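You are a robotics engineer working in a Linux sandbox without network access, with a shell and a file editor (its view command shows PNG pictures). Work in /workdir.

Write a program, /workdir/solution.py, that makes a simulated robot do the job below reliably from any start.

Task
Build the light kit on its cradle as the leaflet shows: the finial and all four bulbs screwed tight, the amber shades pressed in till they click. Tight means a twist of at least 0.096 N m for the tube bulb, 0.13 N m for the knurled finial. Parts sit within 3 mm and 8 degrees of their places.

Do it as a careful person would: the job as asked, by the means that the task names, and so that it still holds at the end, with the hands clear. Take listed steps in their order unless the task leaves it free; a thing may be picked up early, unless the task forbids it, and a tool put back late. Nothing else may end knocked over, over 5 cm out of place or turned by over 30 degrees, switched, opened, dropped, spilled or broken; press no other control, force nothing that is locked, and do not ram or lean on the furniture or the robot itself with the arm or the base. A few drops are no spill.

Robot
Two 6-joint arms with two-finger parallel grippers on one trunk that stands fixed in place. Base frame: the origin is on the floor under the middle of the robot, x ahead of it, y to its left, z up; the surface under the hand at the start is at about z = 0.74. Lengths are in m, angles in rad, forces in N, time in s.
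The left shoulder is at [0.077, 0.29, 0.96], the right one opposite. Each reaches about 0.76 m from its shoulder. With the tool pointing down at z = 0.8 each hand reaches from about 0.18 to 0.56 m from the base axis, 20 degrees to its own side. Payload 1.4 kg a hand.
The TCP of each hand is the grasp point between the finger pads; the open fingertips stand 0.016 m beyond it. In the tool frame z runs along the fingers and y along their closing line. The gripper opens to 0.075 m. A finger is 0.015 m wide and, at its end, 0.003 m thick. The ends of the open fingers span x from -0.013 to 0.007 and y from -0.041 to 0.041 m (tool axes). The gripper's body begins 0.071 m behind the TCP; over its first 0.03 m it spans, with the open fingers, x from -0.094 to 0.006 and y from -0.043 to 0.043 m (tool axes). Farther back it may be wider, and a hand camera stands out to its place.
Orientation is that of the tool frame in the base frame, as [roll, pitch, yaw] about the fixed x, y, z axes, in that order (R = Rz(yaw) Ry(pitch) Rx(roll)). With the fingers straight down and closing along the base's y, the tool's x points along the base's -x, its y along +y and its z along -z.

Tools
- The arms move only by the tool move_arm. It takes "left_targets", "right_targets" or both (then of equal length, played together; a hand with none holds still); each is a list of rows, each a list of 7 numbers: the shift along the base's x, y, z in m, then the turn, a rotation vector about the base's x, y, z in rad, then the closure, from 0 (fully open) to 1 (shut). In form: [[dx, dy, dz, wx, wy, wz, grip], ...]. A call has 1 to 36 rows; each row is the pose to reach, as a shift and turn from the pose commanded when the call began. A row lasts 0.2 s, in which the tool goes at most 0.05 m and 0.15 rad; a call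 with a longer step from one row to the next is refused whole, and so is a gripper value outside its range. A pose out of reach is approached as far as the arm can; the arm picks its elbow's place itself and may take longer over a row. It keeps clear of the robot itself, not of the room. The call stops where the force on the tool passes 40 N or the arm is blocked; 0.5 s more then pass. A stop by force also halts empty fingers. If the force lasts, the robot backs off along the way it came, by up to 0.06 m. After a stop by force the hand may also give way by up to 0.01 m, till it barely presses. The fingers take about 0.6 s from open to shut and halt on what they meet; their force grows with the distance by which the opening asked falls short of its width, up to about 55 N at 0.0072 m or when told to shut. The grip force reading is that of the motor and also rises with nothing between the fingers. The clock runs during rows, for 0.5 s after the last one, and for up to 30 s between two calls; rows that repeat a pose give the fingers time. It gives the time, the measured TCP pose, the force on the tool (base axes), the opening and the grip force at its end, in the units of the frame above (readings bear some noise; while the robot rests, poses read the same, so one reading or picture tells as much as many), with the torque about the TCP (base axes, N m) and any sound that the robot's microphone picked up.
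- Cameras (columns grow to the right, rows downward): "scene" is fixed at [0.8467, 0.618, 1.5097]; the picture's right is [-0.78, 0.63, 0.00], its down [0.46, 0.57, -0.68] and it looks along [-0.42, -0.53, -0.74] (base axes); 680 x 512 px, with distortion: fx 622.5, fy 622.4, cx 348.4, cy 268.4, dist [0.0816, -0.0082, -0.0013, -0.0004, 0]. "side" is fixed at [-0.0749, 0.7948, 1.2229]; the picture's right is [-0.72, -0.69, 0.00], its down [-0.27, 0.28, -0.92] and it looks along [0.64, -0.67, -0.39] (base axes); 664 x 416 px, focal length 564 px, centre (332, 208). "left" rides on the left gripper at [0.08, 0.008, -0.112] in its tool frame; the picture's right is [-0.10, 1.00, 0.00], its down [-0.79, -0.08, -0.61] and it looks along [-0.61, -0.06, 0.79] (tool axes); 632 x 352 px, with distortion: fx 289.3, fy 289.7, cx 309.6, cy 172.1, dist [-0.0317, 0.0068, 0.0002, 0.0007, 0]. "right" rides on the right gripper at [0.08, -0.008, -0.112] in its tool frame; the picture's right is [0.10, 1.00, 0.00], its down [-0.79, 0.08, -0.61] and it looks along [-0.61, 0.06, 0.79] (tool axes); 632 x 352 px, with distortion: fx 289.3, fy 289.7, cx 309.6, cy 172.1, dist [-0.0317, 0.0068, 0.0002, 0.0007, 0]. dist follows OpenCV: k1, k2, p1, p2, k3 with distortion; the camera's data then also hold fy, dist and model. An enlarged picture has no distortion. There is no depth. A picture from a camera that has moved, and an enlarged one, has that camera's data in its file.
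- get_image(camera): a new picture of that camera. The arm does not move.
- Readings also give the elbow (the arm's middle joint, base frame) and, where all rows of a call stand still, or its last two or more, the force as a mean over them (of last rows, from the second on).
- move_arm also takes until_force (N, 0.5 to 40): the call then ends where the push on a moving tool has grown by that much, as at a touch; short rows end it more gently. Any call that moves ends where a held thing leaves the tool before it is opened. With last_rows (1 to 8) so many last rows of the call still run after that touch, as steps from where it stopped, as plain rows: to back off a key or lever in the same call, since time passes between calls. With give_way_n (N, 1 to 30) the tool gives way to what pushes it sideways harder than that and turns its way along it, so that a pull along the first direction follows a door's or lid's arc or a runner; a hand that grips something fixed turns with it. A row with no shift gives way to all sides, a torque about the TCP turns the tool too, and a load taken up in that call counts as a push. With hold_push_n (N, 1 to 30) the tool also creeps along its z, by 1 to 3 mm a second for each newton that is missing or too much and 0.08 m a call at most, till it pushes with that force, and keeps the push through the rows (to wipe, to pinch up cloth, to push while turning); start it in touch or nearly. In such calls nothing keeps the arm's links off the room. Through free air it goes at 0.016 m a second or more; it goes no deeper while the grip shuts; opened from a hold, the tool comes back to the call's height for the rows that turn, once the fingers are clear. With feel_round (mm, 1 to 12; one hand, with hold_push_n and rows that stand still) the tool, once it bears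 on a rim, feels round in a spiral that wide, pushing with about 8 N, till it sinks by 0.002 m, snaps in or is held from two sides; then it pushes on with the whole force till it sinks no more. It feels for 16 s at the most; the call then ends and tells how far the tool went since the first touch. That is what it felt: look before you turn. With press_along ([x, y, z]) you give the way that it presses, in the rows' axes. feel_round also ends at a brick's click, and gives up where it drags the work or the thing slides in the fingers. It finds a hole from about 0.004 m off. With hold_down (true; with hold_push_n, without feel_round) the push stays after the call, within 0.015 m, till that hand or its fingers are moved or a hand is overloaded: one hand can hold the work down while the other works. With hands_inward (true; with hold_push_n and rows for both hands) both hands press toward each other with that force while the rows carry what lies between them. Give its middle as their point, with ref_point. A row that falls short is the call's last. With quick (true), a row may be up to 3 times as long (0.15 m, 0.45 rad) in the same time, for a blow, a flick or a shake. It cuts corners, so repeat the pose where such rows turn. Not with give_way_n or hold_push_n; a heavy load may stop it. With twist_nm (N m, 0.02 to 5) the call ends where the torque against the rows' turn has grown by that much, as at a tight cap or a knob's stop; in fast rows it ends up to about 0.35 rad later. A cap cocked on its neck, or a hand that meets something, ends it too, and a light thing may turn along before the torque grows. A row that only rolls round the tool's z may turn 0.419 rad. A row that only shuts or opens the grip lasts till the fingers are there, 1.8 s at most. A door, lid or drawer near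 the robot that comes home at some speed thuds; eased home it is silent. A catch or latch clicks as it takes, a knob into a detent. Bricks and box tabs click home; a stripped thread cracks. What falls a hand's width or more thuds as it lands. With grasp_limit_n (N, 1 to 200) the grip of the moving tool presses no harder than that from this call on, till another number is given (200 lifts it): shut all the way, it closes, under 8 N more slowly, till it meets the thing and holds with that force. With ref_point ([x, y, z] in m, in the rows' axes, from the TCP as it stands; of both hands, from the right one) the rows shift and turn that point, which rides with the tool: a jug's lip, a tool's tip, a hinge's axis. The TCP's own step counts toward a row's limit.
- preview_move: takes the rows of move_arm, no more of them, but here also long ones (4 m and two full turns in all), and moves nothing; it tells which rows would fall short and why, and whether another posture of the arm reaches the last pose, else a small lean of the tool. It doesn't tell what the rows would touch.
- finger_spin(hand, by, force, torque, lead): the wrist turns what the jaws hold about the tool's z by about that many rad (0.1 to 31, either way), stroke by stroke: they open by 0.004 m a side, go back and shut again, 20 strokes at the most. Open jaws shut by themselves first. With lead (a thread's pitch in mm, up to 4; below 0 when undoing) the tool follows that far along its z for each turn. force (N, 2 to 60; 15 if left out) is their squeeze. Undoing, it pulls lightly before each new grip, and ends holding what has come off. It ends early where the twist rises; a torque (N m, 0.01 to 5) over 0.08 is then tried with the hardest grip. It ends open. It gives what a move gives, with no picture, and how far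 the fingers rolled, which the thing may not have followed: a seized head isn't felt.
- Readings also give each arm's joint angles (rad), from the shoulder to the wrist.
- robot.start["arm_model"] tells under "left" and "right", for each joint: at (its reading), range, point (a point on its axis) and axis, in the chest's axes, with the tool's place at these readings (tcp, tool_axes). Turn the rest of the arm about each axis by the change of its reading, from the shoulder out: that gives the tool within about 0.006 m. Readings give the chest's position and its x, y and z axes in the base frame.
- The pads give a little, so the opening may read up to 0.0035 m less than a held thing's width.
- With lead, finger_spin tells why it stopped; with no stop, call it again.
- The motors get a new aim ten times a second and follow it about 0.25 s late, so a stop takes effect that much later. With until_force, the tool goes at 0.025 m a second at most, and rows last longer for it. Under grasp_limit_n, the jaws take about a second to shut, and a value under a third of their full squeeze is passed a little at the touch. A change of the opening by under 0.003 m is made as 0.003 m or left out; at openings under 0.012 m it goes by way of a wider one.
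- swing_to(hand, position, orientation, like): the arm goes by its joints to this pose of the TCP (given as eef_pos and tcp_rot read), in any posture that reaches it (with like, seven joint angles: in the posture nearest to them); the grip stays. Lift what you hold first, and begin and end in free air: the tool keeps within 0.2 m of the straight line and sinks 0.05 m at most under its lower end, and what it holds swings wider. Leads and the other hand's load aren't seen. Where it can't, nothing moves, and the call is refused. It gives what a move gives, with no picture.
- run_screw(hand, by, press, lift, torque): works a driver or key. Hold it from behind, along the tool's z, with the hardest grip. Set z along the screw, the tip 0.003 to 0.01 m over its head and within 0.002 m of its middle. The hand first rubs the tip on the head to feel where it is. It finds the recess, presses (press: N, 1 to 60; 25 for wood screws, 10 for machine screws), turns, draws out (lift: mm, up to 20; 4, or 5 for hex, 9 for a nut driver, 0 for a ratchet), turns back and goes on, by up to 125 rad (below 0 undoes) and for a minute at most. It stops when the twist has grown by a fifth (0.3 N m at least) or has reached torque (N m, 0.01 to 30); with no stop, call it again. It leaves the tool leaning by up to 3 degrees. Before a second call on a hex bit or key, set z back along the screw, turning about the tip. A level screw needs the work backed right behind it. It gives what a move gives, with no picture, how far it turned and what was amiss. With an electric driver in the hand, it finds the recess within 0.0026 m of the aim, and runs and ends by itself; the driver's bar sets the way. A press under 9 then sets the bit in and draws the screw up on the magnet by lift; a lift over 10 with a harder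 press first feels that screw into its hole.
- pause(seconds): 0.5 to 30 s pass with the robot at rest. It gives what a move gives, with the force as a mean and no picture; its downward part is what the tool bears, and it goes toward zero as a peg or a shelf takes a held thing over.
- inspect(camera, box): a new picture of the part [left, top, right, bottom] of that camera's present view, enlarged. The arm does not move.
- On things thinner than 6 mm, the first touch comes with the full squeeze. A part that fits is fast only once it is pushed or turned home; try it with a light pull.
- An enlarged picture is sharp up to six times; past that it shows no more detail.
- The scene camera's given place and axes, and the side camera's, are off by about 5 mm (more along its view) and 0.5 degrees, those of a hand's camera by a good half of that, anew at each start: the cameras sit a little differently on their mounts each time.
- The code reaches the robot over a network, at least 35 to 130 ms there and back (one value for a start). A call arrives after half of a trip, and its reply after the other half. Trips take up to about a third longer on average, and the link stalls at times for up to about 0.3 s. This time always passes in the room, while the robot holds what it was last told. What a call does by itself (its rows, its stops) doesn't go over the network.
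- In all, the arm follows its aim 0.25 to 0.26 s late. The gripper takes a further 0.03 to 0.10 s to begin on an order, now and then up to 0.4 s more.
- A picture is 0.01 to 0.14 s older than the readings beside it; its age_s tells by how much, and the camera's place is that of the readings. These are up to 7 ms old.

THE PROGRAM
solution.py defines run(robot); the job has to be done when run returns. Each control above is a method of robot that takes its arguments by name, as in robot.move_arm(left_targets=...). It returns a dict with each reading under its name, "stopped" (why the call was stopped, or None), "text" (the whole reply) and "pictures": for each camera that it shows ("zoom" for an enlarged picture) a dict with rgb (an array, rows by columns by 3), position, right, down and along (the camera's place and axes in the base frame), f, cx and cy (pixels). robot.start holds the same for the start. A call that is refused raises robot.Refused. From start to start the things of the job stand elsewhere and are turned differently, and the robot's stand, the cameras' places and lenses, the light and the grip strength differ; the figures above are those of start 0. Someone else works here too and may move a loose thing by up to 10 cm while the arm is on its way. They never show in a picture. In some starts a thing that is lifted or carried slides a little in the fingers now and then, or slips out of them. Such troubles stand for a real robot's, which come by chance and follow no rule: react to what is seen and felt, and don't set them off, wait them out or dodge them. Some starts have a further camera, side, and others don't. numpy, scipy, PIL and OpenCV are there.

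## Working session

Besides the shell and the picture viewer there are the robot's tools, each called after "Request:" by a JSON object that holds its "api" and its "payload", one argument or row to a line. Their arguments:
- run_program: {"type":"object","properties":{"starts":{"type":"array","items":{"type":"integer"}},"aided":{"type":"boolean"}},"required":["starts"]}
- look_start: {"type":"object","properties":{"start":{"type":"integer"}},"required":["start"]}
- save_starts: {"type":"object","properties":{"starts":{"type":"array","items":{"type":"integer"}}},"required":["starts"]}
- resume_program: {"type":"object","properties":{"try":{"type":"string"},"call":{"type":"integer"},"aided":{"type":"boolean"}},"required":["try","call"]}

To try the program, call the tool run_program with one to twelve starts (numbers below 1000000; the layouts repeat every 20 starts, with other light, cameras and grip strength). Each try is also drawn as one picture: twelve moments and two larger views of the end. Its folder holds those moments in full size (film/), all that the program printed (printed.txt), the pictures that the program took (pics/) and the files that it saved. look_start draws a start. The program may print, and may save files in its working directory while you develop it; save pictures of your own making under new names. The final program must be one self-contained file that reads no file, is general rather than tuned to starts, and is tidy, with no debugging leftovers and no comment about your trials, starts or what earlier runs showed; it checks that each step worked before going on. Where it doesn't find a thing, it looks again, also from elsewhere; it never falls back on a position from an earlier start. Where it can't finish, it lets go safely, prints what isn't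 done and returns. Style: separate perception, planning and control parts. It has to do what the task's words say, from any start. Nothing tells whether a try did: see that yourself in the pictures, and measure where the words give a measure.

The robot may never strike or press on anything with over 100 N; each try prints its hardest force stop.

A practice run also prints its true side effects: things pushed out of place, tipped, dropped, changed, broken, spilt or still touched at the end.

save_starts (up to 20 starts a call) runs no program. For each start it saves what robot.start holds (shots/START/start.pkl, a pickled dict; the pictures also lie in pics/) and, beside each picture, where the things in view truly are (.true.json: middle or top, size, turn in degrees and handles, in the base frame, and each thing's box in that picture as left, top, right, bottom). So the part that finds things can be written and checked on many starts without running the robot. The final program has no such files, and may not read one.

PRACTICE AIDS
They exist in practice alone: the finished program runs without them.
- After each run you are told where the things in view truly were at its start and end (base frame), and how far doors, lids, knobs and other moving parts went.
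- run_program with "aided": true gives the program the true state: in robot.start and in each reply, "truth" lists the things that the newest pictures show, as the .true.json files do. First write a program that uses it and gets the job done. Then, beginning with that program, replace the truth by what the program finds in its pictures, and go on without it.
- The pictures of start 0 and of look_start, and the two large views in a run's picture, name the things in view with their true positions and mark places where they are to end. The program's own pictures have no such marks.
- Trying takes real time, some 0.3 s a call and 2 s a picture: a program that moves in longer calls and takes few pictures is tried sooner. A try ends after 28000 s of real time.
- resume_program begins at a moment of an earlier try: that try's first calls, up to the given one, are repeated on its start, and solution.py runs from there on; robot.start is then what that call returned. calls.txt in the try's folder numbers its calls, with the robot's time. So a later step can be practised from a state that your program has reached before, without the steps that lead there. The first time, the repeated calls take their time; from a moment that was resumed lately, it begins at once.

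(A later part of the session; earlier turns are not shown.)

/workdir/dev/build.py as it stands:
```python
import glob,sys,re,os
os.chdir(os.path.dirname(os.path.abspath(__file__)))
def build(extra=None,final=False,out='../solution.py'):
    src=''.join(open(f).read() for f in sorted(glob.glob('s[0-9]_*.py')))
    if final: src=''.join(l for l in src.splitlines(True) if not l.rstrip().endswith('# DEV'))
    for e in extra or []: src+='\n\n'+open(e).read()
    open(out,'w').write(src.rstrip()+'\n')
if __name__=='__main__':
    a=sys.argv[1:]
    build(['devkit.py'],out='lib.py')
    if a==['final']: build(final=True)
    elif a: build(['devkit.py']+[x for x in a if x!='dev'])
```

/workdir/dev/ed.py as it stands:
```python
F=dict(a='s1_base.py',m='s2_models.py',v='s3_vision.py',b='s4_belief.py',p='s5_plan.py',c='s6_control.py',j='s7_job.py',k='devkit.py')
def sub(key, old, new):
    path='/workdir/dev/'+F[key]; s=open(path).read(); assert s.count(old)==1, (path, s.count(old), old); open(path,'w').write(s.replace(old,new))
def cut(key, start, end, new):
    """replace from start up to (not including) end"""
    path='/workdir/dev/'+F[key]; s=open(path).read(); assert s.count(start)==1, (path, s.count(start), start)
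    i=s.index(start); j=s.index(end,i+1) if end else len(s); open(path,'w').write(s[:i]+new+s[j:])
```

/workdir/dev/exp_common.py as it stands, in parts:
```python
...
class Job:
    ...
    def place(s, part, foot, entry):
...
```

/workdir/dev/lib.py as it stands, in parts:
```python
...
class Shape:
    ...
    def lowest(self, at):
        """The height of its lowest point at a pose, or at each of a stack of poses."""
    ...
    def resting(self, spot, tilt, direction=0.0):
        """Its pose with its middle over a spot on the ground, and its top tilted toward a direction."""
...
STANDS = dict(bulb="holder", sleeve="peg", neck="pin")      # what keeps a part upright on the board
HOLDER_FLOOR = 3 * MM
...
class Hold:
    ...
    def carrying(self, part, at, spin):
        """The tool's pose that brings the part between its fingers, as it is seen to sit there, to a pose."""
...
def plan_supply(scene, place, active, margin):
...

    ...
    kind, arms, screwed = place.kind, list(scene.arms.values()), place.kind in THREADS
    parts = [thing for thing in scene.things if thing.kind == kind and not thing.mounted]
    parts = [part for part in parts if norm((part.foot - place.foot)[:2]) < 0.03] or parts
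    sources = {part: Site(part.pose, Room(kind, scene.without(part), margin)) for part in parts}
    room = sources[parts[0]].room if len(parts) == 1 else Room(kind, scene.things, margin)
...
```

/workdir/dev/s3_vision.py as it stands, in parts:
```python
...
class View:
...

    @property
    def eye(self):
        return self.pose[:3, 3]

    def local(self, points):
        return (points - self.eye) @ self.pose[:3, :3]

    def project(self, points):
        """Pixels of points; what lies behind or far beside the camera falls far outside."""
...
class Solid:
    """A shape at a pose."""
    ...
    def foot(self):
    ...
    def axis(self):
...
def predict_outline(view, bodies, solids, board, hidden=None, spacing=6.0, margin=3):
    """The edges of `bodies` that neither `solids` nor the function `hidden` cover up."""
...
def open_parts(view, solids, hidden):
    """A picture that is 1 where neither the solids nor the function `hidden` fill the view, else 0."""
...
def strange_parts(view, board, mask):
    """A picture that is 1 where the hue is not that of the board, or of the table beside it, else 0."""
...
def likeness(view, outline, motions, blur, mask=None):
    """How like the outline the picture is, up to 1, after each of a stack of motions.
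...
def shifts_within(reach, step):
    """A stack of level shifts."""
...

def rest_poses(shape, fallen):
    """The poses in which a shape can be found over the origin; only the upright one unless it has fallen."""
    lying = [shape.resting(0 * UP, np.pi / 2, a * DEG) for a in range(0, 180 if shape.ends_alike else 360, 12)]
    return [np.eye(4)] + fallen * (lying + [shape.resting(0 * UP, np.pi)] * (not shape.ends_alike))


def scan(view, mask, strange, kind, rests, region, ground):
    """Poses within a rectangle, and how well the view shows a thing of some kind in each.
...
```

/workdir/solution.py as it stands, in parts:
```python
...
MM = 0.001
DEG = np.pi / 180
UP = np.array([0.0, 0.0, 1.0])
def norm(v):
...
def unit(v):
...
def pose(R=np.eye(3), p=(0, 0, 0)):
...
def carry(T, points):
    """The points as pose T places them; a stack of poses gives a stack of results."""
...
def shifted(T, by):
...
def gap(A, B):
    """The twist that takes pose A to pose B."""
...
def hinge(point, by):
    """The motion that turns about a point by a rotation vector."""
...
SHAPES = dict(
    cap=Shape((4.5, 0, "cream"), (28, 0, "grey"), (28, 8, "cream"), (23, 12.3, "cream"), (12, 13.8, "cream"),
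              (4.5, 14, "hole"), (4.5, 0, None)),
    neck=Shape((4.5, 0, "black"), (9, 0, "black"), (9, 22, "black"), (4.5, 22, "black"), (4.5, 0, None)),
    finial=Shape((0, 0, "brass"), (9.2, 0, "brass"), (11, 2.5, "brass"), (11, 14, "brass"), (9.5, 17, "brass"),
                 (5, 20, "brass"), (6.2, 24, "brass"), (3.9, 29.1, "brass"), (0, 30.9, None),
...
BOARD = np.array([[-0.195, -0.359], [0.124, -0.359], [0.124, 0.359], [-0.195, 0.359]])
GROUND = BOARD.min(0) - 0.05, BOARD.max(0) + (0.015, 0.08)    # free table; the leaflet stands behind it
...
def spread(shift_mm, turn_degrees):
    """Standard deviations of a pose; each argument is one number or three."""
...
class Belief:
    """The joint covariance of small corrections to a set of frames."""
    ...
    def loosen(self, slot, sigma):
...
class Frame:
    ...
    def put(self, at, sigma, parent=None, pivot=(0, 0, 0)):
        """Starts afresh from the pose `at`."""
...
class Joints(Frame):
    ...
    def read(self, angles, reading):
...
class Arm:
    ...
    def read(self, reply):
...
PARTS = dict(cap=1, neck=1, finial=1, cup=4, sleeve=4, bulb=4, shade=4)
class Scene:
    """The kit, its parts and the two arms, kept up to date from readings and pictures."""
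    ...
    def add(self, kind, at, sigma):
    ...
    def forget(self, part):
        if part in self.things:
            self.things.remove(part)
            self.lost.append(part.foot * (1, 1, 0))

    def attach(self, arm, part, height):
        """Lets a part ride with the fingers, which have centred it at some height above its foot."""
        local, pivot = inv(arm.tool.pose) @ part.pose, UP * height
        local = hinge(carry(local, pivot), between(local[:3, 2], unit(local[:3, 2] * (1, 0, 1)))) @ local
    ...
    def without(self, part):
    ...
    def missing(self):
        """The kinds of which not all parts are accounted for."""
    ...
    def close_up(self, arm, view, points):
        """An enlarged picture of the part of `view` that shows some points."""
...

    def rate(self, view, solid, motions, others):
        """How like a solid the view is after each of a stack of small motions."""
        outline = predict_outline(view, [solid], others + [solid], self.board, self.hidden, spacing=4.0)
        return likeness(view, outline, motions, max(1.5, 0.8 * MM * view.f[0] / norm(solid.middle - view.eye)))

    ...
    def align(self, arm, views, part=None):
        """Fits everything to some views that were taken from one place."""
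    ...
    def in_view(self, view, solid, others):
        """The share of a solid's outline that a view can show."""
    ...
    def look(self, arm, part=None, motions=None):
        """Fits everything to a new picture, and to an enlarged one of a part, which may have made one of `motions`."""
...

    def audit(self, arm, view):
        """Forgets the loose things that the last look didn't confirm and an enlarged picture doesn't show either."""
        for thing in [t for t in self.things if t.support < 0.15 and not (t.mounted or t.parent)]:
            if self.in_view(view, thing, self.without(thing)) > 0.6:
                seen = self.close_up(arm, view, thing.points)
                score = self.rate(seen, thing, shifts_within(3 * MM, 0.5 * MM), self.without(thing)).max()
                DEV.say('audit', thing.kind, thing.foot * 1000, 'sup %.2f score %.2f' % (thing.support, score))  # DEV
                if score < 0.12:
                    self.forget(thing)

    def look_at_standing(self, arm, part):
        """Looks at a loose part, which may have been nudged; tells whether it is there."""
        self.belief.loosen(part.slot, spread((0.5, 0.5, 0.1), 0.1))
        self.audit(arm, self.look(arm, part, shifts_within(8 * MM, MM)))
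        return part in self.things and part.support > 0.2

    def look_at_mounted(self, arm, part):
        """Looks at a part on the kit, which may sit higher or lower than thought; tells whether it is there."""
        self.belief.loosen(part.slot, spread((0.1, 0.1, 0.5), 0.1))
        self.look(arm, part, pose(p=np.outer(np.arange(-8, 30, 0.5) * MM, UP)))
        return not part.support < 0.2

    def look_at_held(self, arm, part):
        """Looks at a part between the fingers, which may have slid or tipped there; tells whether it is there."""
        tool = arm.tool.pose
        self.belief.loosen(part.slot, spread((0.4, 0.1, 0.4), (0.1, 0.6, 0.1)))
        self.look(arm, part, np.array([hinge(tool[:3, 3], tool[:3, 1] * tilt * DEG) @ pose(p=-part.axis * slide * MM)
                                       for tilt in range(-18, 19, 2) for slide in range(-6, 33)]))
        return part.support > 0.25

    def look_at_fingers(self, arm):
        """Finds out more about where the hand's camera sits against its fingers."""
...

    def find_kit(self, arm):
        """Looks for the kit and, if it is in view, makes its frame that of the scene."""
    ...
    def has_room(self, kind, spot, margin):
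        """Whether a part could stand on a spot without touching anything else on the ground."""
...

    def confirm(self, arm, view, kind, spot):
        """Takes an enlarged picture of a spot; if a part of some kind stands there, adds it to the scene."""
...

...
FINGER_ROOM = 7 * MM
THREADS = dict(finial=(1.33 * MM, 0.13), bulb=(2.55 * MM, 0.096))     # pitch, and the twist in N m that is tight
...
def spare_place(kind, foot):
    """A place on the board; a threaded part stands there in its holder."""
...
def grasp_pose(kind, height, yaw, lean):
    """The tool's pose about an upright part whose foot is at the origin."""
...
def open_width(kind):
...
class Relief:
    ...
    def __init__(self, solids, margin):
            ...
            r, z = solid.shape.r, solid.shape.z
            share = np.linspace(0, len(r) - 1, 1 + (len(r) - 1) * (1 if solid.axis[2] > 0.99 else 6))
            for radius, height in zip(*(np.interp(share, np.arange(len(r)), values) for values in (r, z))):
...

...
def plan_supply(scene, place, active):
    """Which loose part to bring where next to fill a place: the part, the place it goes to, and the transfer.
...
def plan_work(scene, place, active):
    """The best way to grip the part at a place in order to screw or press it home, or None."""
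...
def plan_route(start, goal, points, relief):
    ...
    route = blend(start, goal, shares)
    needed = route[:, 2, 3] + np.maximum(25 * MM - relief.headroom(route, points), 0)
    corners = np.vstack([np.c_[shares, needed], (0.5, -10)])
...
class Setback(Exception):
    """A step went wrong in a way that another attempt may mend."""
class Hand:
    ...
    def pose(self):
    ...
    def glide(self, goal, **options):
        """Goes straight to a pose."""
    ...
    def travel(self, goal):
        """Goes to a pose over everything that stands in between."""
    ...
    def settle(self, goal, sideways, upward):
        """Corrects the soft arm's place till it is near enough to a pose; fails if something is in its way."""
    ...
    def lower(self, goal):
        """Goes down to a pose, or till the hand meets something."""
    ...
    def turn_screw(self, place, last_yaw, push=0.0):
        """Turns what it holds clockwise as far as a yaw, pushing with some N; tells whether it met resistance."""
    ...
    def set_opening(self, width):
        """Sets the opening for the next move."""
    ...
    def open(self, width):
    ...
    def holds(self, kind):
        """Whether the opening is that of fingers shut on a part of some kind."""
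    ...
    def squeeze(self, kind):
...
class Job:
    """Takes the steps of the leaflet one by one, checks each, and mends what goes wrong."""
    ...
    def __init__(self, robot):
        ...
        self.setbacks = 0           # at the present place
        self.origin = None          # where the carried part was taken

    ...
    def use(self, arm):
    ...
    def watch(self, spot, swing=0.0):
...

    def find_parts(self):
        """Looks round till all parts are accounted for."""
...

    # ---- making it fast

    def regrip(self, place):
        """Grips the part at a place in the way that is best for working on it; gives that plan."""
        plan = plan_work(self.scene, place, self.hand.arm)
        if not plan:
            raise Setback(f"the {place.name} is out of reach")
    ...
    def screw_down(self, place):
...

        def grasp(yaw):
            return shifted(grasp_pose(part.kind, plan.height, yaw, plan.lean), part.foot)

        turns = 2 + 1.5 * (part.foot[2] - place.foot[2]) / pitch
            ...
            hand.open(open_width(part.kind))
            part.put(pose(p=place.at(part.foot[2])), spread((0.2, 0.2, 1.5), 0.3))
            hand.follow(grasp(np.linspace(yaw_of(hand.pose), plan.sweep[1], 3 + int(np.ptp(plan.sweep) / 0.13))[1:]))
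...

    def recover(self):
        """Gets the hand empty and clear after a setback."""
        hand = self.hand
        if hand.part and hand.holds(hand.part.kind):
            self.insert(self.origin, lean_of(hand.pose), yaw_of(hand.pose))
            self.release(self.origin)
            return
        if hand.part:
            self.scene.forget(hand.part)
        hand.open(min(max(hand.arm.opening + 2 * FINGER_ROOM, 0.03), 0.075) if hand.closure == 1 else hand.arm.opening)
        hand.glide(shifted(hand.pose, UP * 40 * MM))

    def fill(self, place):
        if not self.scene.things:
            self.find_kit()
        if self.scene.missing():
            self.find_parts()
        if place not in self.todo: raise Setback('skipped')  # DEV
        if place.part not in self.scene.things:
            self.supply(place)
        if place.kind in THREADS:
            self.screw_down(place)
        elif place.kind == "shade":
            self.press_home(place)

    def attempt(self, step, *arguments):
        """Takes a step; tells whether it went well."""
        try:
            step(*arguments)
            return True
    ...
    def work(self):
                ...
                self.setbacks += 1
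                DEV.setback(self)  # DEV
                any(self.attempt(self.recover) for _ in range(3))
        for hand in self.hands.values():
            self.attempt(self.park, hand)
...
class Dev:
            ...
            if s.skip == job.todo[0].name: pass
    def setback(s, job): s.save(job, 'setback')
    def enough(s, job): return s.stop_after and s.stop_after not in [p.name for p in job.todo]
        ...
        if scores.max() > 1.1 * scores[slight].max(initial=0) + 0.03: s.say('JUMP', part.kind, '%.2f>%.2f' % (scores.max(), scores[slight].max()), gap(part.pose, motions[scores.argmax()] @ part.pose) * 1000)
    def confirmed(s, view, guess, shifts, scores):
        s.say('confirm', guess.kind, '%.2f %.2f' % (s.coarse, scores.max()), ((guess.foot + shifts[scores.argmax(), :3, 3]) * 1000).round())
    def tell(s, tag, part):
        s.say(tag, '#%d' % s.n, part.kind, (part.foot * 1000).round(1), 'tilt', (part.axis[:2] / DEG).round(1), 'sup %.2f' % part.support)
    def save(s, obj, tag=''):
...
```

```bash
cd /workdir/dev; python3 - <<'EOF'
from ed import *
sub('v','''    """The poses in which a shape can be found over the origin; only the upright one unless it has fallen."""
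    lying = [shape.resting(0 * UP, np.pi / 2, a * DEG) for a in range(0, 180 if shape.ends_alike else 360, 12)]
''','''    """The poses in which a shape can be found over the origin; only the upright one unless it has fallen."""
    directions = range(96, 270 if shape.ends_alike else 456, 12)
    lying = [shape.resting(0 * UP, np.pi / 2, a * DEG) for a in directions if shape.height > shape.radius]
''')
sub('v','''    @property
    def bound(self):''','''    @property
    def upright(self):
        return self.axis[2] > 0.99

    @property
    def bound(self):''')
sub('p','(1 if solid.axis[2] > 0.99 else 6)','(1 if solid.upright else 6)')
sub('b','''            self.things.remove(part)
            self.lost.append(part.foot * (1, 1, 0))
''','''            self.things.remove(part)
            self.lost += [part.middle * (1, 1, 0)] * (part.kind in PARTS)

    def loose(self, kind):
        return [thing for thing in self.things if thing.kind == kind and not thing.mounted]
''')
sub('b','''    def rate(self, view, solid, motions, others):
        """How well a view shows a solid, up to 1, after each of a stack of motions; about 0.08 is mere chance."""
        blur = max(1.5, 0.5 * MM * view.f[0] / norm(solid.middle - view.eye))
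''','''    def rate(self, view, solid, motions, others, slack=0.5 * MM):
        """How well a view shows a solid, up to 1, after each of a stack of motions; about 0.08 is mere chance."""
        blur = max(1.5, slack * view.f[0] / norm(solid.middle - view.eye))
''')
cut('b','    def audit(self','    def look_at_fingers','''    def audit(self, arm, view):
        """Forgets the loose things that the last look didn't confirm and an enlarged picture doesn't show either."""
        for thing in [t for t in self.things if t.support < 0.15 and not (t.mounted or t.parent)]:
            if self.in_view(view, thing, self.without(thing)) > 0.6:
                seen = self.close_up(arm, view, thing.points)
                score = self.rate(seen, thing, shifts_within(3 * MM, 0.5 * MM), self.without(thing)).max()
                DEV.say('audit', thing.kind, thing.foot * 1000, 'sup %.2f score %.2f' % (thing.support, score))  # DEV
                if score < 0.14:
                    self.forget(thing)

    def look_at_loose(self, arm, part):
        """Looks at a loose part, which may have been nudged; tells whether it is there."""
        self.belief.loosen(part.slot, spread((0.5, 0.5, 0.1), 0.1 if part.upright else 1))
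        self.audit(arm, self.look(arm, part, shifts_within(8 * MM, MM)))
        return part in self.things and part.support > 0.2

    def look_at_mounted(self, arm, part):
        """Looks at a part on the kit, which may sit higher or lower than thought; tells whether it is there."""
        self.belief.loosen(part.slot, spread((0.1, 0.1, 0.5), 0.1))
        self.look(arm, part, pose(p=np.outer(np.arange(-8, 30, 0.5) * MM, UP)))
        return not part.support < 0.2

    def look_at_held(self, arm, part):
        """Looks at a part between the fingers, which may have slid or tipped there."""
        tool = arm.tool.pose
        self.belief.loosen(part.slot, spread((0.4, 0.1, 0.4), (0.1, 0.6, 0.1)))
        self.look(arm, part, np.array([hinge(tool[:3, 3], tool[:3, 1] * tilt * DEG) @ pose(p=-UP * slide * MM)
                                       for tilt in range(-18, 19, 2) for slide in range(-6, 33)]))

''')
cut('b','    def confirm(self',None,'''    def refine(self, view, guess, fallen):
        """The solid that a view shows best near a guess, at the same level; and how well the view shows it."""
        chance, level = np.random.default_rng(0), guess.shape.lowest(guess.pose)
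        for size in (1, 0.7, 0.4, 0.2) if fallen else (1, 0.3):
            twists = size * spread((2.5, 2.5, 0), (3 if guess.upright else 6) * fallen) * chance.normal(size=(300, 6))
            twists[0] = 0
            motions = shifted(hinge(guess.middle, twists[:, 3:]), twists[:, :3])
            motions = shifted(motions, np.outer(level - guess.shape.lowest(motions @ guess.pose), UP))
            scores = self.rate(view, guess, motions, self.things, 2 * MM * size)
            guess = Solid(guess.kind, motions[scores.argmax()] @ guess.pose)
        outline = predict_outline(view, [guess], self.things + [guess], self.board, self.hidden)
        colours = likeness(view, outline, np.eye(4)[None], max(1.5, MM * view.f[0] / norm(guess.middle - view.eye)))[0]
        DEV.say('   rival', guess.kind, (guess.foot * 1000).round(), guess.axis, '%.2f %.2f' % (scores.max(), colours))  # DEV
        return guess, scores.max() + colours

    def confirm(self, arm, view, guesses, fallen):
        """Takes an enlarged picture of some rival guesses; if it bears one out, adds that part to the scene."""
        seen = self.close_up(arm, view, np.vstack([guess.points for guess in guesses]))
        guess, score = max((self.refine(seen, guess, fallen) for guess in guesses), key=lambda result: result[1])
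        if score < 0.33:
            return False
        known, stand, spot = list(self.things), None, guess.middle * (1, 1, 0)
        if guess.kind in STANDS and not fallen and self.has_room(spot, 0, self.loose(STANDS[guess.kind])):
            stand = self.add(STANDS[guess.kind], pose(p=spot), spread((3, 3, 0.1), 0.1))
        part = self.add(guess.kind, guess.pose, self.FIXED)
        if guess.axis[2] > np.cos(6 * DEG):
            part.put(pose(p=spot + UP * guess.shape.lowest(guess.pose)), spread((3, 3, 0.5), 0.1))
        else:
            part.put(guess.pose, spread((3, 3, 1), 3), pivot=UP * guess.shape.height / 2)
        self.align(arm, [seen], part)
        DEV.tell('   fitted', part)  # DEV
        if stand:
            stand.put(pose(p=part.foot * (1, 1, 0)), spread((1, 1, 0.1), 0.1))
        if not part.support > 0.45:
            self.things = known
        return part in self.things

    def discover(self, arm, fallen, hints):
        """Adds the missing parts that the camera sees: on the ground, where they may have `fallen`, or as some hints."""
        view = self.look(arm)
        self.audit(arm, view)
        for hint in hints:
            if hint.kind in self.missing() and self.rate(view, hint, shifts_within(2 * MM, MM), self.things).max() > 0.14:
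                self.confirm(arm, view, [hint], fallen)
        mask = open_parts(view, self.things, self.hidden)
        strange, region = strange_parts(view, self.board, mask), GROUND if fallen else (BOARD.min(0), BOARD.max(0))
        guesses = Guesses({kind: scan(view, mask, strange, kind, rest_poses(kind, fallen), region, self.board.level)
                           for kind in self.missing()})
        refuted = 0
        while refuted < 6 and (rivals := guesses.rivals(view, self.missing())):
            obstacles = [thing for thing in self.things if thing.kind not in STANDS.values()]
            possible = [guess for guess in rivals if self.has_room(guess.middle, 0.3 * guess.shape.radius, obstacles)
                        and self.in_view(view, guess, self.things) > (0.4 if fallen else 0.6)]
            DEV.say('rivals', len(rivals), len(possible), '%.2f' % guesses.scores.max())  # DEV
            if possible and possible[0] is rivals[0] and self.confirm(arm, view, possible, fallen):
                guesses.explain(view, open_parts(view, self.things[-1:], self.hidden))
                guesses.drop(self.things[-1])
            else:
                refuted += rivals[0] in possible
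                for guess in possible if rivals[0] in possible else rivals[:1]:
                    guesses.drop(guess)
''')
sub('v','''def rest_poses(shape, fallen):
    """The poses in which a shape can be found over the origin; only the upright one unless it has fallen."""
''','''def rest_poses(kind, fallen):
    """The poses in which a kind of part can be found over the origin; only the upright one unless it has fallen."""
    shape, upright = SHAPES[kind], pose(p=UP * HOLDER_FLOOR * (kind == "bulb"))
''')
sub('v','return [np.eye(4)] + fallen * (lying','return [upright] + fallen * (lying')
s=open('s3_vision.py').read()
s+='''

class Guesses:
    """The results of scans of one view for some kinds of parts."""

    def __init__(self, scans):
        self.kinds = np.array([kind for kind, (_, scores) in scans.items() for _ in scores[scores > 0.1]], str)
        self.poses = np.vstack([np.zeros((0, 4, 4))] + [poses[scores > 0.1] for poses, scores in scans.values()])
        self.scores = np.concatenate([[]] + [scores[scores > 0.1] for _, scores in scans.values()])
        self.radii, heights = np.reshape([(SHAPES[kind].radius, SHAPES[kind].height) for kind in self.kinds], (-1, 2)).T
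        self.middles = self.poses[:, :3, 3] + self.poses[:, :3, 2] * heights[:, None] / 2
        self.bounds = np.hypot(self.radii, heights / 2)

    def like(self, solid):
        return (self.kinds == solid.kind) & (norm(self.middles - solid.middle) < 1.2 * self.radii) & \\
            (self.poses[:, :3, 2] @ solid.axis > 0.8)

    def drop(self, solid):
        self.scores[self.like(solid)] = 0

    def explain(self, view, mask):
        """Weakens the guesses whose middles lie where a mask is 0."""
        if len(self.scores):
            self.scores *= 0.3 + 0.7 * np.array([mask[v, u] for u, v in
                                                 np.clip(view.project(self.middles), 0, view.size - 1).astype(int)])

    def rivals(self, view, kinds):
        """The best guess of some kinds, followed by other good ones for the same patch of the view."""
        scores, rivals = self.scores * np.isin(self.kinds, kinds), []
        if scores.max(initial=0) > 0.1:
            best, least = scores.argmax(), 0.6 * scores.max()
            apart = norm(np.cross(self.middles - view.eye, unit(self.middles[best] - view.eye)))
            scores[apart > 0.5 * (self.bounds + self.bounds[best])] = 0
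            while len(rivals) < 5 and scores.max() > least:
                rivals.append(Solid(str(self.kinds[scores.argmax()]), self.poses[scores.argmax()]))
                scores[self.like(rivals[-1])] = 0
        return rivals
'''
s=s.replace('''        if len(self.scores):
            self.scores *= 0.3 + 0.7 * np.array([mask[v, u] for u, v in
                                                 np.clip(view.project(self.middles), 0, view.size - 1).astype(int)])
''','''        columns, rows = np.clip(view.project(self.middles), 0, view.size - 1).astype(int).T
        self.scores *= 0.3 + 0.7 * mask[rows, columns]
''')
open('s3_vision.py','w').write(s)
cut('k','    def confirmed(s','    def tell','')
sub('k',"'tilt', (part.axis[:2] / DEG).round(1)","'tilt', (part.axis[:2] / DEG).round(1) if part.upright else part.axis")
sub('p','np.maximum(25 * MM - relief.headroom','np.maximum(30 * MM - relief.headroom')
sub('p','''    parts = [thing for thing in scene.things if thing.kind == kind and not thing.mounted]
    parts = [part for part in parts if norm((part.foot - place.foot)[:2]) < 0.03] or parts
''','''    parts = [part for part in scene.loose(kind) if norm((part.foot - place.foot)[:2]) < 0.03] or scene.loose(kind)
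''')

cut('j','    def find_parts(self','    # ---- making it fast','''    def find_parts(self, place):
        """Looks round till all parts are accounted for; one that went missing may also have fallen onto a place."""
        lost = self.scene.lost
        hints = [Solid(place.kind, place.at(height)) for height in (place.rest, *place.entries)
                 if any(norm((spot - place.foot)[:2]) < 0.03 for spot in lost)]
        for swing, spot in itertools.product((0, 0.6, -0.6), [*lost, *self.SURVEY]):
            if self.scene.missing() and self.watch(spot, swing):
                self.scene.discover(self.hand.arm, bool(lost or swing), hints)
        self.scene.lost = []
        DEV.missing(self)  # DEV

    # ---- bringing a part to its place

    def check_sight(self, part, look):
        """Looks at a part; fails if it isn't there."""
        if not look(self.hand.arm, part):
            DEV.tell('unseen', part)  # DEV
            self.scene.forget(part)
            raise Setback(f"the {part.kind} isn't where it should be")
        DEV.tell('seen', part)  # DEV

    def grip(self, part, plan, look):
        """Closes the fingers round a part; `look` finds it anew and tells whether it is there."""
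        hand, above = self.hand, plan.hold.rise(part.pose)

        def grasp(rise):
            return shifted(plan.hold.tool(part.pose, plan.take_spin), UP * rise)

        hand.set_opening(open_width(part.kind))
        hand.travel(grasp(above))
        self.check_sight(part, look)
        if self.scene.lost and not self.setbacks:
            raise Setback("a part has been moved")
        hand.settle(grasp(above), 3 * MM, 6 * MM)
        hand.glide(grasp(7 * MM), until_force=8)
        self.check_sight(part, look)
        DEV.say('line', gap(hand.pose, grasp(7 * MM)) * 1000)  # DEV
        if norm(gap(hand.pose, grasp(7 * MM))[:3]) > 12 * MM:
            raise Setback(f"the {hand.name} hand is off its line")
        hand.settle(grasp(0), 1.5 * MM, 1.5 * MM)
        hand.squeeze(part.kind)

    def take(self, part, plan):
        """Picks a part up, and checks that it hasn't slid in the fingers."""
        hand = self.hand
        self.grip(part, plan, self.scene.look_at_loose)
        self.way_back = spare_place(part.kind, part.pose), plan.hold, plan.take_spin
        self.scene.attach(hand.arm, part, plan.hold.height)
        hand.part = part
        hand.glide(shifted(hand.pose, UP * 40 * MM))
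        DEV.lifted(self)  # DEV
        self.scene.look_at_held(hand.arm, part)
        DEV.tell('held', part)  # DEV
        if norm(carry(part.local, UP * plan.hold.height) - UP * plan.hold.setback) > 7 * MM:
            raise Setback(f"the {part.kind} slid in the fingers")

    def insert(self, place, hold, spin):
        """Carries the part over a place and lowers it there, looking before each narrow passage.

        Its distance from the camera is what is least sure, so further tries aim a little nearer or farther.
        """
        hand, part = self.hand, self.hand.part
        outward = unit(hold.tool(place.home, spin)[:3, 0] * (-1, -1, 0))

        def at(height, aim=0.0):
            return hold.carrying(part, shifted(place.at(height), outward * aim), spin)

        hand.travel(at(place.entries[0] + 30 * MM))
        for entry, floor in zip(place.entries, [*place.entries[1:] + 15 * MM, place.rest]):
            for aim in np.array([0, -1.5, 0, -3, 1.5]) * MM:
                for rise, sideways in ((10 * MM, 2 * MM), (5 * MM, 0.9 * MM)):
                    self.scene.look_at_held(hand.arm, part)
                    hand.settle(at(entry + rise, aim), sideways, 3 * MM)
                DEV.tell('over', part)  # DEV
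                hand.lower(at(floor - 6 * MM, aim))
                DEV.tell('down', part)  # DEV
                if abs(part.foot[2] - floor) < 3.5 * MM or floor > part.foot[2] > place.rest:
                    break
                hand.glide(at(entry + 10 * MM))
            else:
                raise Setback(f"the {part.kind} doesn't go down onto the {place.name}")

    def release(self, place):
        """Lets go of the carried part, backs off, and checks that it sits at a place."""
        hand, part, on_kit = self.hand, self.hand.part, place in self.todo
        hand.open(open_width(part.kind))
        part.put(place.at(place.rest), spread((0.5, 0.5, 1.5) if on_kit else (2, 2, 0.3), 0.5))
        hand.glide(shifted(hand.pose, UP * 25 * MM))
        self.check_sight(part, self.scene.look_at_mounted if on_kit else self.scene.look_at_loose)
        if part.foot[2] > place.rest + 2.5 * MM:
            raise Setback(f"the {part.kind} sits too high")

    def supply(self, place):
        """Brings a loose part to its place, if need be by way of spots where it is turned or changes hands."""
        for _ in range(4):
            found = plan_supply(self.scene, place, self.hand.arm, 3 * MM) or plan_supply(self.scene, place, self.hand.arm, MM)
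            if not found:
                for part in self.scene.loose(place.kind):
                    self.scene.forget(part)
                raise Setback(f"no {place.kind} is within reach")
            part, goal, plan = found
            DEV.plan(part, goal, plan)  # DEV
            self.use(plan.arm)
            self.take(part, plan)
            screwed = goal is place and place.kind in THREADS
            self.insert(goal, plan.hold, plan.sweep[1] if screwed else plan.put_spin)
            if screwed:
                self.hand.turn_screw(place, plan.sweep[0], push=2)
            self.release(goal)
            if goal is place:
                place.part, part.mounted = part, True
                return
        raise Setback(f"the {place.kind} didn't get to its place")

''')
sub('j','''        self.origin = None          # where the carried part was taken''','''        self.way_back = None        # how to put the carried part back where it was taken''')
sub('j','plan = plan_work(self.scene, place, self.hand.arm)\n','plan = plan_work(self.scene, place, self.hand.arm, 3 * MM) or plan_work(self.scene, place, self.hand.arm, MM)\n')
sub('j','''        def grasp(yaw):
            return shifted(grasp_pose(part.kind, plan.height, yaw, plan.lean), part.foot)
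''','''        def grasp(spin):
            return plan.hold.tool(pose(p=part.foot), spin)
''')
sub('j','part.put(pose(p=place.at(part.foot[2])), spread','part.put(place.at(part.foot[2]), spread')
cut('j','    def recover(self','    def attempt','''    def recover(self):
        """Gets the hand empty and clear after a setback."""
        hand, way_back, self.way_back = self.hand, self.way_back, None
        if hand.part and hand.holds(hand.part.kind):
            if way_back:
                self.insert(*way_back)
                self.release(way_back[0])
                return
            hand.lower(shifted(hand.pose, -UP * hand.part.shape.lowest(hand.part.pose)))
        if hand.part:
            self.scene.forget(hand.part)
        hand.open(min(max(hand.arm.opening + 2 * FINGER_ROOM, 0.03), 0.075) if hand.closure == 1 else hand.arm.opening)
        hand.glide(shifted(hand.pose, UP * 40 * MM))

    def fill(self, place):
        if not self.scene.things:
            self.find_kit()
        supplied = place.part in self.scene.things
        if self.scene.lost or not (supplied or self.scene.loose(place.kind)):
            self.find_parts(place)
        if place not in self.todo: raise Setback('skipped')  # DEV
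        if not supplied:
            self.supply(place)
        if place.kind in THREADS:
            self.screw_down(place)
        elif place.kind == "shade":
            self.press_home(place)

''')
sub('j','''                DEV.setback(self)  # DEV
''','''                DEV.setback(self)  # DEV
                self.scene.belief.loosen(self.scene.base.slot, spread((1, 1, 0), (0, 0, 0.2)))  # the board may have slid
''')
sub('k','    def setback(s, job)','    def lifted(s, job): pass\n    def setback(s, job)')
EOF
cat > cfg.py <<'EOF'
def work(self):
    self.find_kit(); self.find_parts(self.todo[0])
    for t in self.scene.things[6:]: DEV.tell('T',t)
    sc=Scene.__new__(Scene); sc.belief=Belief(); sc.things=[]; nom=nominal(sc); worst=0
    for t in self.scene.things[6:]:
        worst=max(worst,min(norm(t.foot-n.foot) for n in nom[t.kind]))
    print('things',len(self.scene.things),'worst %.1f'%(worst*1000),self.scene.missing())
Job.work=work
EOF
python3 build.py dev cfg.py; python3 -m pyflakes ../solution.py 2>/dev/null | head; python3 dry.py 3 | cut -c1-150 | head -5
```

```text
cap left [-140.    0.] c0.36 h5 l15 b14 -25/15 -15/15 [-100.   65.] 0.1s
neck left [-140.   68.] c0.18 h13 l20 b8 -10/20 -15/20 [-100.   65.] 0.2s
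finial left [-140.  -68.] c0.81 h9 l25 b11 -35/25 -15/25 [-100.   65.] 0.2s | work 0.62 h9 l20 b11 -15/20 -15/20 [-115.   80.]
far right cup left [ -20. -180.] c1.19 h8 l35 b13 -5/35 -20/35 [-55. -15.] 0.2s
far left cup left [ -20. -270.] c1.80 h8 l40 b13 -85/40 20/40 [15. 55.] 0.2s
```

Request:
{"api": "run_program", "payload": {
  "starts": [20,21,22,23,24,25]
}}

```text
start 20: the program ran to its end; ended at 43 s after 49 calls; force stops 0; side effects: none; picture: runs/025_start20/film.png
truly, at the start (base frame, m): shade cup middle [0.593, -0.02, 0.755], turned -90.0 degrees; socket sleeve middle [0.413, 0.47, 0.766], turned -90.0 degrees; shade cup middle [0.593, -0.11, 0.755], turned -90.0 degrees; socket sleeve middle [0.413, 0.412, 0.766], turned -90.0 degrees; shade cup middle [0.503, -0.02, 0.755], turned -90.0 degrees; socket sleeve middle [0.413, 0.354, 0.766], turned -90.0 degrees; shade cup middle [0.503, -0.11, 0.755], turned -90.0 degrees; socket sleeve middle [0.413, 0.296, 0.766], turned -90.0 degrees; center cap middle [0.383, 0.16, 0.756], turned -90.0 degrees; finial neck middle [0.383, 0.228, 0.76], turned -90.0 degrees; tube bulb middle [0.413, 0.035, 0.79], turned 90.0 degrees; amber shade middle [0.593, 0.43, 0.799], turned 90.0 degrees; tube bulb middle [0.413, -0.028, 0.79], turned 90.0 degrees; amber shade middle [0.593, 0.335, 0.799], turned 90.0 degrees; tube bulb middle [0.413, -0.091, 0.79], turned 90.0 degrees; amber shade middle [0.498, 0.43, 0.799], turned 90.0 degrees
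truly, at the end (base frame, m): shade cup middle [0.593, -0.02, 0.755], turned -90.0 degrees; socket sleeve middle [0.413, 0.47, 0.766], turned -90.0 degrees; shade cup middle [0.593, -0.11, 0.755], turned -90.0 degrees; socket sleeve middle [0.413, 0.412, 0.766], turned -90.0 degrees; shade cup middle [0.503, -0.02, 0.755], turned -90.0 degrees; socket sleeve middle [0.413, 0.354, 0.766], turned -90.0 degrees; shade cup middle [0.503, -0.11, 0.755], turned -90.0 degrees; socket sleeve middle [0.413, 0.296, 0.766], turned -90.0 degrees; center cap middle [0.383, 0.16, 0.756], turned -90.0 degrees; finial neck middle [0.383, 0.228, 0.76], turned -90.0 degrees; tube bulb middle [0.413, 0.035, 0.79], turned 90.0 degrees; amber shade middle [0.593, 0.43, 0.799], turned 90.0 degrees; tube bulb middle [0.413, -0.028, 0.79], turned 90.0 degrees; amber shade middle [0.593, 0.335, 0.799], turned 90.0 degrees; tube bulb middle [0.413, -0.091, 0.79], turned 90.0 degrees; amber shade middle [0.498, 0.43, 0.799], turned 90.0 degrees
49 calls 39 s; 0 done; things 34 worst 1.2 []

start 21: the program ran to its end; ended at 45 s after 53 calls; force stops 0; side effects: none; picture: runs/025_start21/film.png
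truly, at the start (base frame, m): shade cup middle [0.593, -0.02, 0.755], turned -90.0 degrees; socket sleeve middle [0.413, 0.47, 0.766], turned -90.0 degrees; shade cup middle [0.593, -0.11, 0.755], turned -90.0 degrees; socket sleeve middle [0.413, 0.412, 0.766], turned -90.0 degrees; shade cup middle [0.503, -0.02, 0.755], turned -90.0 degrees; socket sleeve middle [0.413, 0.354, 0.766], turned -90.0 degrees; shade cup middle [0.503, -0.11, 0.755], turned -90.0 degrees; socket sleeve middle [0.413, 0.296, 0.766], turned -90.0 degrees; center cap middle [0.383, 0.16, 0.756], turned -90.0 degrees; finial neck middle [0.383, 0.228, 0.76], turned -90.0 degrees; tube bulb middle [0.413, 0.035, 0.79], turned 90.0 degrees; amber shade middle [0.593, 0.43, 0.799], turned 90.0 degrees; tube bulb middle [0.413, -0.028, 0.79], turned 90.0 degrees; amber shade middle [0.593, 0.335, 0.799], turned 90.0 degrees; tube bulb middle [0.413, -0.091, 0.79], turned 90.0 degrees; amber shade middle [0.498, 0.43, 0.799], turned 90.0 degrees
truly, at the end (base frame, m): shade cup middle [0.593, -0.02, 0.755], turned -90.0 degrees; socket sleeve middle [0.413, 0.47, 0.766], turned -90.0 degrees; shade cup middle [0.593, -0.11, 0.755], turned -90.0 degrees; socket sleeve middle [0.413, 0.412, 0.766], turned -90.0 degrees; shade cup middle [0.503, -0.02, 0.755], turned -90.0 degrees; socket sleeve middle [0.413, 0.354, 0.766], turned -90.0 degrees; shade cup middle [0.503, -0.11, 0.755], turned -90.0 degrees; socket sleeve middle [0.413, 0.296, 0.766], turned -90.0 degrees; center cap middle [0.383, 0.16, 0.756], turned -90.0 degrees; finial neck middle [0.383, 0.228, 0.76], turned -90.0 degrees; tube bulb middle [0.413, 0.035, 0.79], turned 90.0 degrees; amber shade middle [0.593, 0.43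, 0.799], turned 90.0 degrees; tube bulb middle [0.413, -0.028, 0.79], turned 90.0 degrees; amber shade middle [0.593, 0.335, 0.799], turned 90.0 degrees; tube bulb middle [0.413, -0.091, 0.79], turned 90.0 degrees; amber shade middle [0.498, 0.43, 0.799], turned 90.0 degrees
53 calls 44 s; 0 done; things 34 worst 0.8 []

start 22: the program ran to its end; ended at 43 s after 49 calls; force stops 0; side effects: none; picture: runs/025_start22/film.png
truly, at the start (base frame, m): shade cup middle [0.593, -0.02, 0.755], turned -90.0 degrees; socket sleeve middle [0.413, 0.47, 0.766], turned -90.0 degrees; shade cup middle [0.593, -0.11, 0.755], turned -90.0 degrees; socket sleeve middle [0.413, 0.412, 0.766], turned -90.0 degrees; shade cup middle [0.503, -0.02, 0.755], turned -90.0 degrees; socket sleeve middle [0.413, 0.354, 0.766], turned -90.0 degrees; shade cup middle [0.503, -0.11, 0.755], turned -90.0 degrees; socket sleeve middle [0.413, 0.296, 0.766], turned -90.0 degrees; center cap middle [0.383, 0.16, 0.756], turned -90.0 degrees; finial neck middle [0.383, 0.228, 0.76], turned -90.0 degrees; tube bulb middle [0.413, 0.035, 0.79], turned 90.0 degrees; amber shade middle [0.593, 0.43, 0.799], turned 90.0 degrees; tube bulb middle [0.413, -0.028, 0.79], turned 90.0 degrees; amber shade middle [0.593, 0.335, 0.799], turned 90.0 degrees; tube bulb middle [0.413, -0.091, 0.79], turned 90.0 degrees; amber shade middle [0.498, 0.43, 0.799], turned 90.0 degrees
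truly, at the end (base frame, m): shade cup middle [0.593, -0.02, 0.755], turned -90.0 degrees; socket sleeve middle [0.413, 0.47, 0.766], turned -90.0 degrees; shade cup middle [0.593, -0.11, 0.755], turned -90.0 degrees; socket sleeve middle [0.413, 0.412, 0.766], turned -90.0 degrees; shade cup middle [0.503, -0.02, 0.755], turned -90.0 degrees; socket sleeve middle [0.413, 0.354, 0.766], turned -90.0 degrees; shade cup middle [0.503, -0.11, 0.755], turned -90.0 degrees; socket sleeve middle [0.413, 0.296, 0.766], turned -90.0 degrees; center cap middle [0.383, 0.16, 0.756], turned -90.0 degrees; finial neck middle [0.383, 0.228, 0.76], turned -90.0 degrees; tube bulb middle [0.413, 0.035, 0.79], turned 90.0 degrees; amber shade middle [0.593, 0.43, 0.799], turned 90.0 degrees; tube bulb middle [0.413, -0.028, 0.79], turned 90.0 degrees; amber shade middle [0.593, 0.335, 0.799], turned 90.0 degrees; tube bulb middle [0.413, -0.091, 0.79], turned 90.0 degrees; amber shade middle [0.498, 0.43, 0.799], turned 90.0 degrees
49 calls 40 s; 0 done; things 34 worst 1.0 []

start 23: the program ran to its end; ended at 47 s after 53 calls; force stops 0; side effects: none; picture: runs/025_start23/film.png
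truly, at the start (base frame, m): shade cup middle [0.593, -0.02, 0.755], turned -90.0 degrees; socket sleeve middle [0.413, 0.47, 0.766], turned -90.0 degrees; shade cup middle [0.593, -0.11, 0.755], turned -90.0 degrees; socket sleeve middle [0.413, 0.412, 0.766], turned -90.0 degrees; shade cup middle [0.503, -0.02, 0.755], turned -90.0 degrees; socket sleeve middle [0.413, 0.354, 0.766], turned -90.0 degrees; shade cup middle [0.503, -0.11, 0.755], turned -90.0 degrees; socket sleeve middle [0.413, 0.296, 0.766], turned -90.0 degrees; center cap middle [0.383, 0.16, 0.756], turned -90.0 degrees; finial neck middle [0.383, 0.228, 0.76], turned -90.0 degrees; tube bulb middle [0.413, 0.035, 0.79], turned 90.0 degrees; amber shade middle [0.593, 0.43, 0.799], turned 90.0 degrees; tube bulb middle [0.413, -0.028, 0.79], turned 90.0 degrees; amber shade middle [0.593, 0.335, 0.799], turned 90.0 degrees; tube bulb middle [0.413, -0.091, 0.79], turned 90.0 degrees; amber shade middle [0.498, 0.43, 0.799], turned 90.0 degrees
truly, at the end (base frame, m): shade cup middle [0.593, -0.02, 0.755], turned -90.0 degrees; socket sleeve middle [0.413, 0.47, 0.766], turned -90.0 degrees; shade cup middle [0.593, -0.11, 0.755], turned -90.0 degrees; socket sleeve middle [0.413, 0.412, 0.766], turned -90.0 degrees; shade cup middle [0.503, -0.02, 0.755], turned -90.0 degrees; socket sleeve middle [0.413, 0.354, 0.766], turned -90.0 degrees; shade cup middle [0.503, -0.11, 0.755], turned -90.0 degrees; socket sleeve middle [0.413, 0.296, 0.766], turned -90.0 degrees; center cap middle [0.383, 0.16, 0.756], turned -90.0 degrees; finial neck middle [0.383, 0.228, 0.76], turned -90.0 degrees; tube bulb middle [0.413, 0.035, 0.79], turned 90.0 degrees; amber shade middle [0.593, 0.43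, 0.799], turned 90.0 degrees; tube bulb middle [0.413, -0.028, 0.79], turned 90.0 degrees; amber shade middle [0.593, 0.335, 0.799], turned 90.0 degrees; tube bulb middle [0.413, -0.091, 0.79], turned 90.0 degrees; amber shade middle [0.498, 0.43, 0.799], turned 90.0 degrees
53 calls 46 s; 0 done; things 34 worst 0.8 []

start 24: the program ran to its end; ended at 43 s after 49 calls; force stops 0; side effects: none; picture: runs/025_start24/film.png
truly, at the start (base frame, m): shade cup middle [0.593, -0.02, 0.755], turned -90.0 degrees; socket sleeve middle [0.413, 0.47, 0.766], turned -90.0 degrees; shade cup middle [0.593, -0.11, 0.755], turned -90.0 degrees; socket sleeve middle [0.413, 0.412, 0.766], turned -90.0 degrees; shade cup middle [0.503, -0.02, 0.755], turned -90.0 degrees; socket sleeve middle [0.413, 0.354, 0.766], turned -90.0 degrees; shade cup middle [0.503, -0.11, 0.755], turned -90.0 degrees; socket sleeve middle [0.413, 0.296, 0.766], turned -90.0 degrees; center cap middle [0.383, 0.16, 0.756], turned -90.0 degrees; finial neck middle [0.383, 0.228, 0.76], turned -90.0 degrees; tube bulb middle [0.413, 0.035, 0.79], turned 90.0 degrees; amber shade middle [0.593, 0.43, 0.799], turned 90.0 degrees; tube bulb middle [0.413, -0.028, 0.79], turned 90.0 degrees; amber shade middle [0.593, 0.335, 0.799], turned 90.0 degrees; tube bulb middle [0.413, -0.091, 0.79], turned 90.0 degrees; amber shade middle [0.498, 0.43, 0.799], turned 90.0 degrees
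truly, at the end (base frame, m): shade cup middle [0.593, -0.02, 0.755], turned -90.0 degrees; socket sleeve middle [0.413, 0.47, 0.766], turned -90.0 degrees; shade cup middle [0.593, -0.11, 0.755], turned -90.0 degrees; socket sleeve middle [0.413, 0.412, 0.766], turned -90.0 degrees; shade cup middle [0.503, -0.02, 0.755], turned -90.0 degrees; socket sleeve middle [0.413, 0.354, 0.766], turned -90.0 degrees; shade cup middle [0.503, -0.11, 0.755], turned -90.0 degrees; socket sleeve middle [0.413, 0.296, 0.766], turned -90.0 degrees; center cap middle [0.383, 0.16, 0.756], turned -90.0 degrees; finial neck middle [0.383, 0.228, 0.76], turned -90.0 degrees; tube bulb middle [0.413, 0.035, 0.79], turned 90.0 degrees; amber shade middle [0.593, 0.43, 0.799], turned 90.0 degrees; tube bulb middle [0.413, -0.028, 0.79], turned 90.0 degrees; amber shade middle [0.593, 0.335, 0.799], turned 90.0 degrees; tube bulb middle [0.413, -0.091, 0.79], turned 90.0 degrees; amber shade middle [0.498, 0.43, 0.799], turned 90.0 degrees
49 calls 40 s; 0 done; things 34 worst 0.9 []

start 25: the program ran to its end; ended at 45 s after 53 calls; force stops 0; side effects: none; picture: runs/025_start25/film.png
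truly, at the start (base frame, m): shade cup middle [0.593, -0.02, 0.755], turned -90.0 degrees; socket sleeve middle [0.413, 0.47, 0.766], turned -90.0 degrees; shade cup middle [0.593, -0.11, 0.755], turned -90.0 degrees; socket sleeve middle [0.413, 0.412, 0.766], turned -90.0 degrees; shade cup middle [0.503, -0.02, 0.755], turned -90.0 degrees; socket sleeve middle [0.413, 0.354, 0.766], turned -90.0 degrees; shade cup middle [0.503, -0.11, 0.755], turned -90.0 degrees; socket sleeve middle [0.413, 0.296, 0.766], turned -90.0 degrees; center cap middle [0.383, 0.16, 0.756], turned -90.0 degrees; finial neck middle [0.383, 0.228, 0.76], turned -90.0 degrees; tube bulb middle [0.413, 0.035, 0.79], turned 90.0 degrees; amber shade middle [0.593, 0.43, 0.799], turned 90.0 degrees; tube bulb middle [0.413, -0.028, 0.79], turned 90.0 degrees; amber shade middle [0.593, 0.335, 0.799], turned 90.0 degrees; tube bulb middle [0.413, -0.091, 0.79], turned 90.0 degrees; amber shade middle [0.498, 0.43, 0.799], turned 90.0 degrees
truly, at the end (base frame, m): shade cup middle [0.593, -0.02, 0.755], turned -90.0 degrees; socket sleeve middle [0.413, 0.47, 0.766], turned -90.0 degrees; shade cup middle [0.593, -0.11, 0.755], turned -90.0 degrees; socket sleeve middle [0.413, 0.412, 0.766], turned -90.0 degrees; shade cup middle [0.503, -0.02, 0.755], turned -90.0 degrees; socket sleeve middle [0.413, 0.354, 0.766], turned -90.0 degrees; shade cup middle [0.503, -0.11, 0.755], turned -90.0 degrees; socket sleeve middle [0.413, 0.296, 0.766], turned -90.0 degrees; center cap middle [0.383, 0.16, 0.756], turned -90.0 degrees; finial neck middle [0.383, 0.228, 0.76], turned -90.0 degrees; tube bulb middle [0.413, 0.035, 0.79], turned 90.0 degrees; amber shade middle [0.593, 0.43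, 0.799], turned 90.0 degrees; tube bulb middle [0.413, -0.028, 0.79], turned 90.0 degrees; amber shade middle [0.593, 0.335, 0.799], turned 90.0 degrees; tube bulb middle [0.413, -0.091, 0.79], turned 90.0 degrees; amber shade middle [0.498, 0.43, 0.799], turned 90.0 degrees
53 calls 44 s; 0 done; things 34 worst 0.8 []
```

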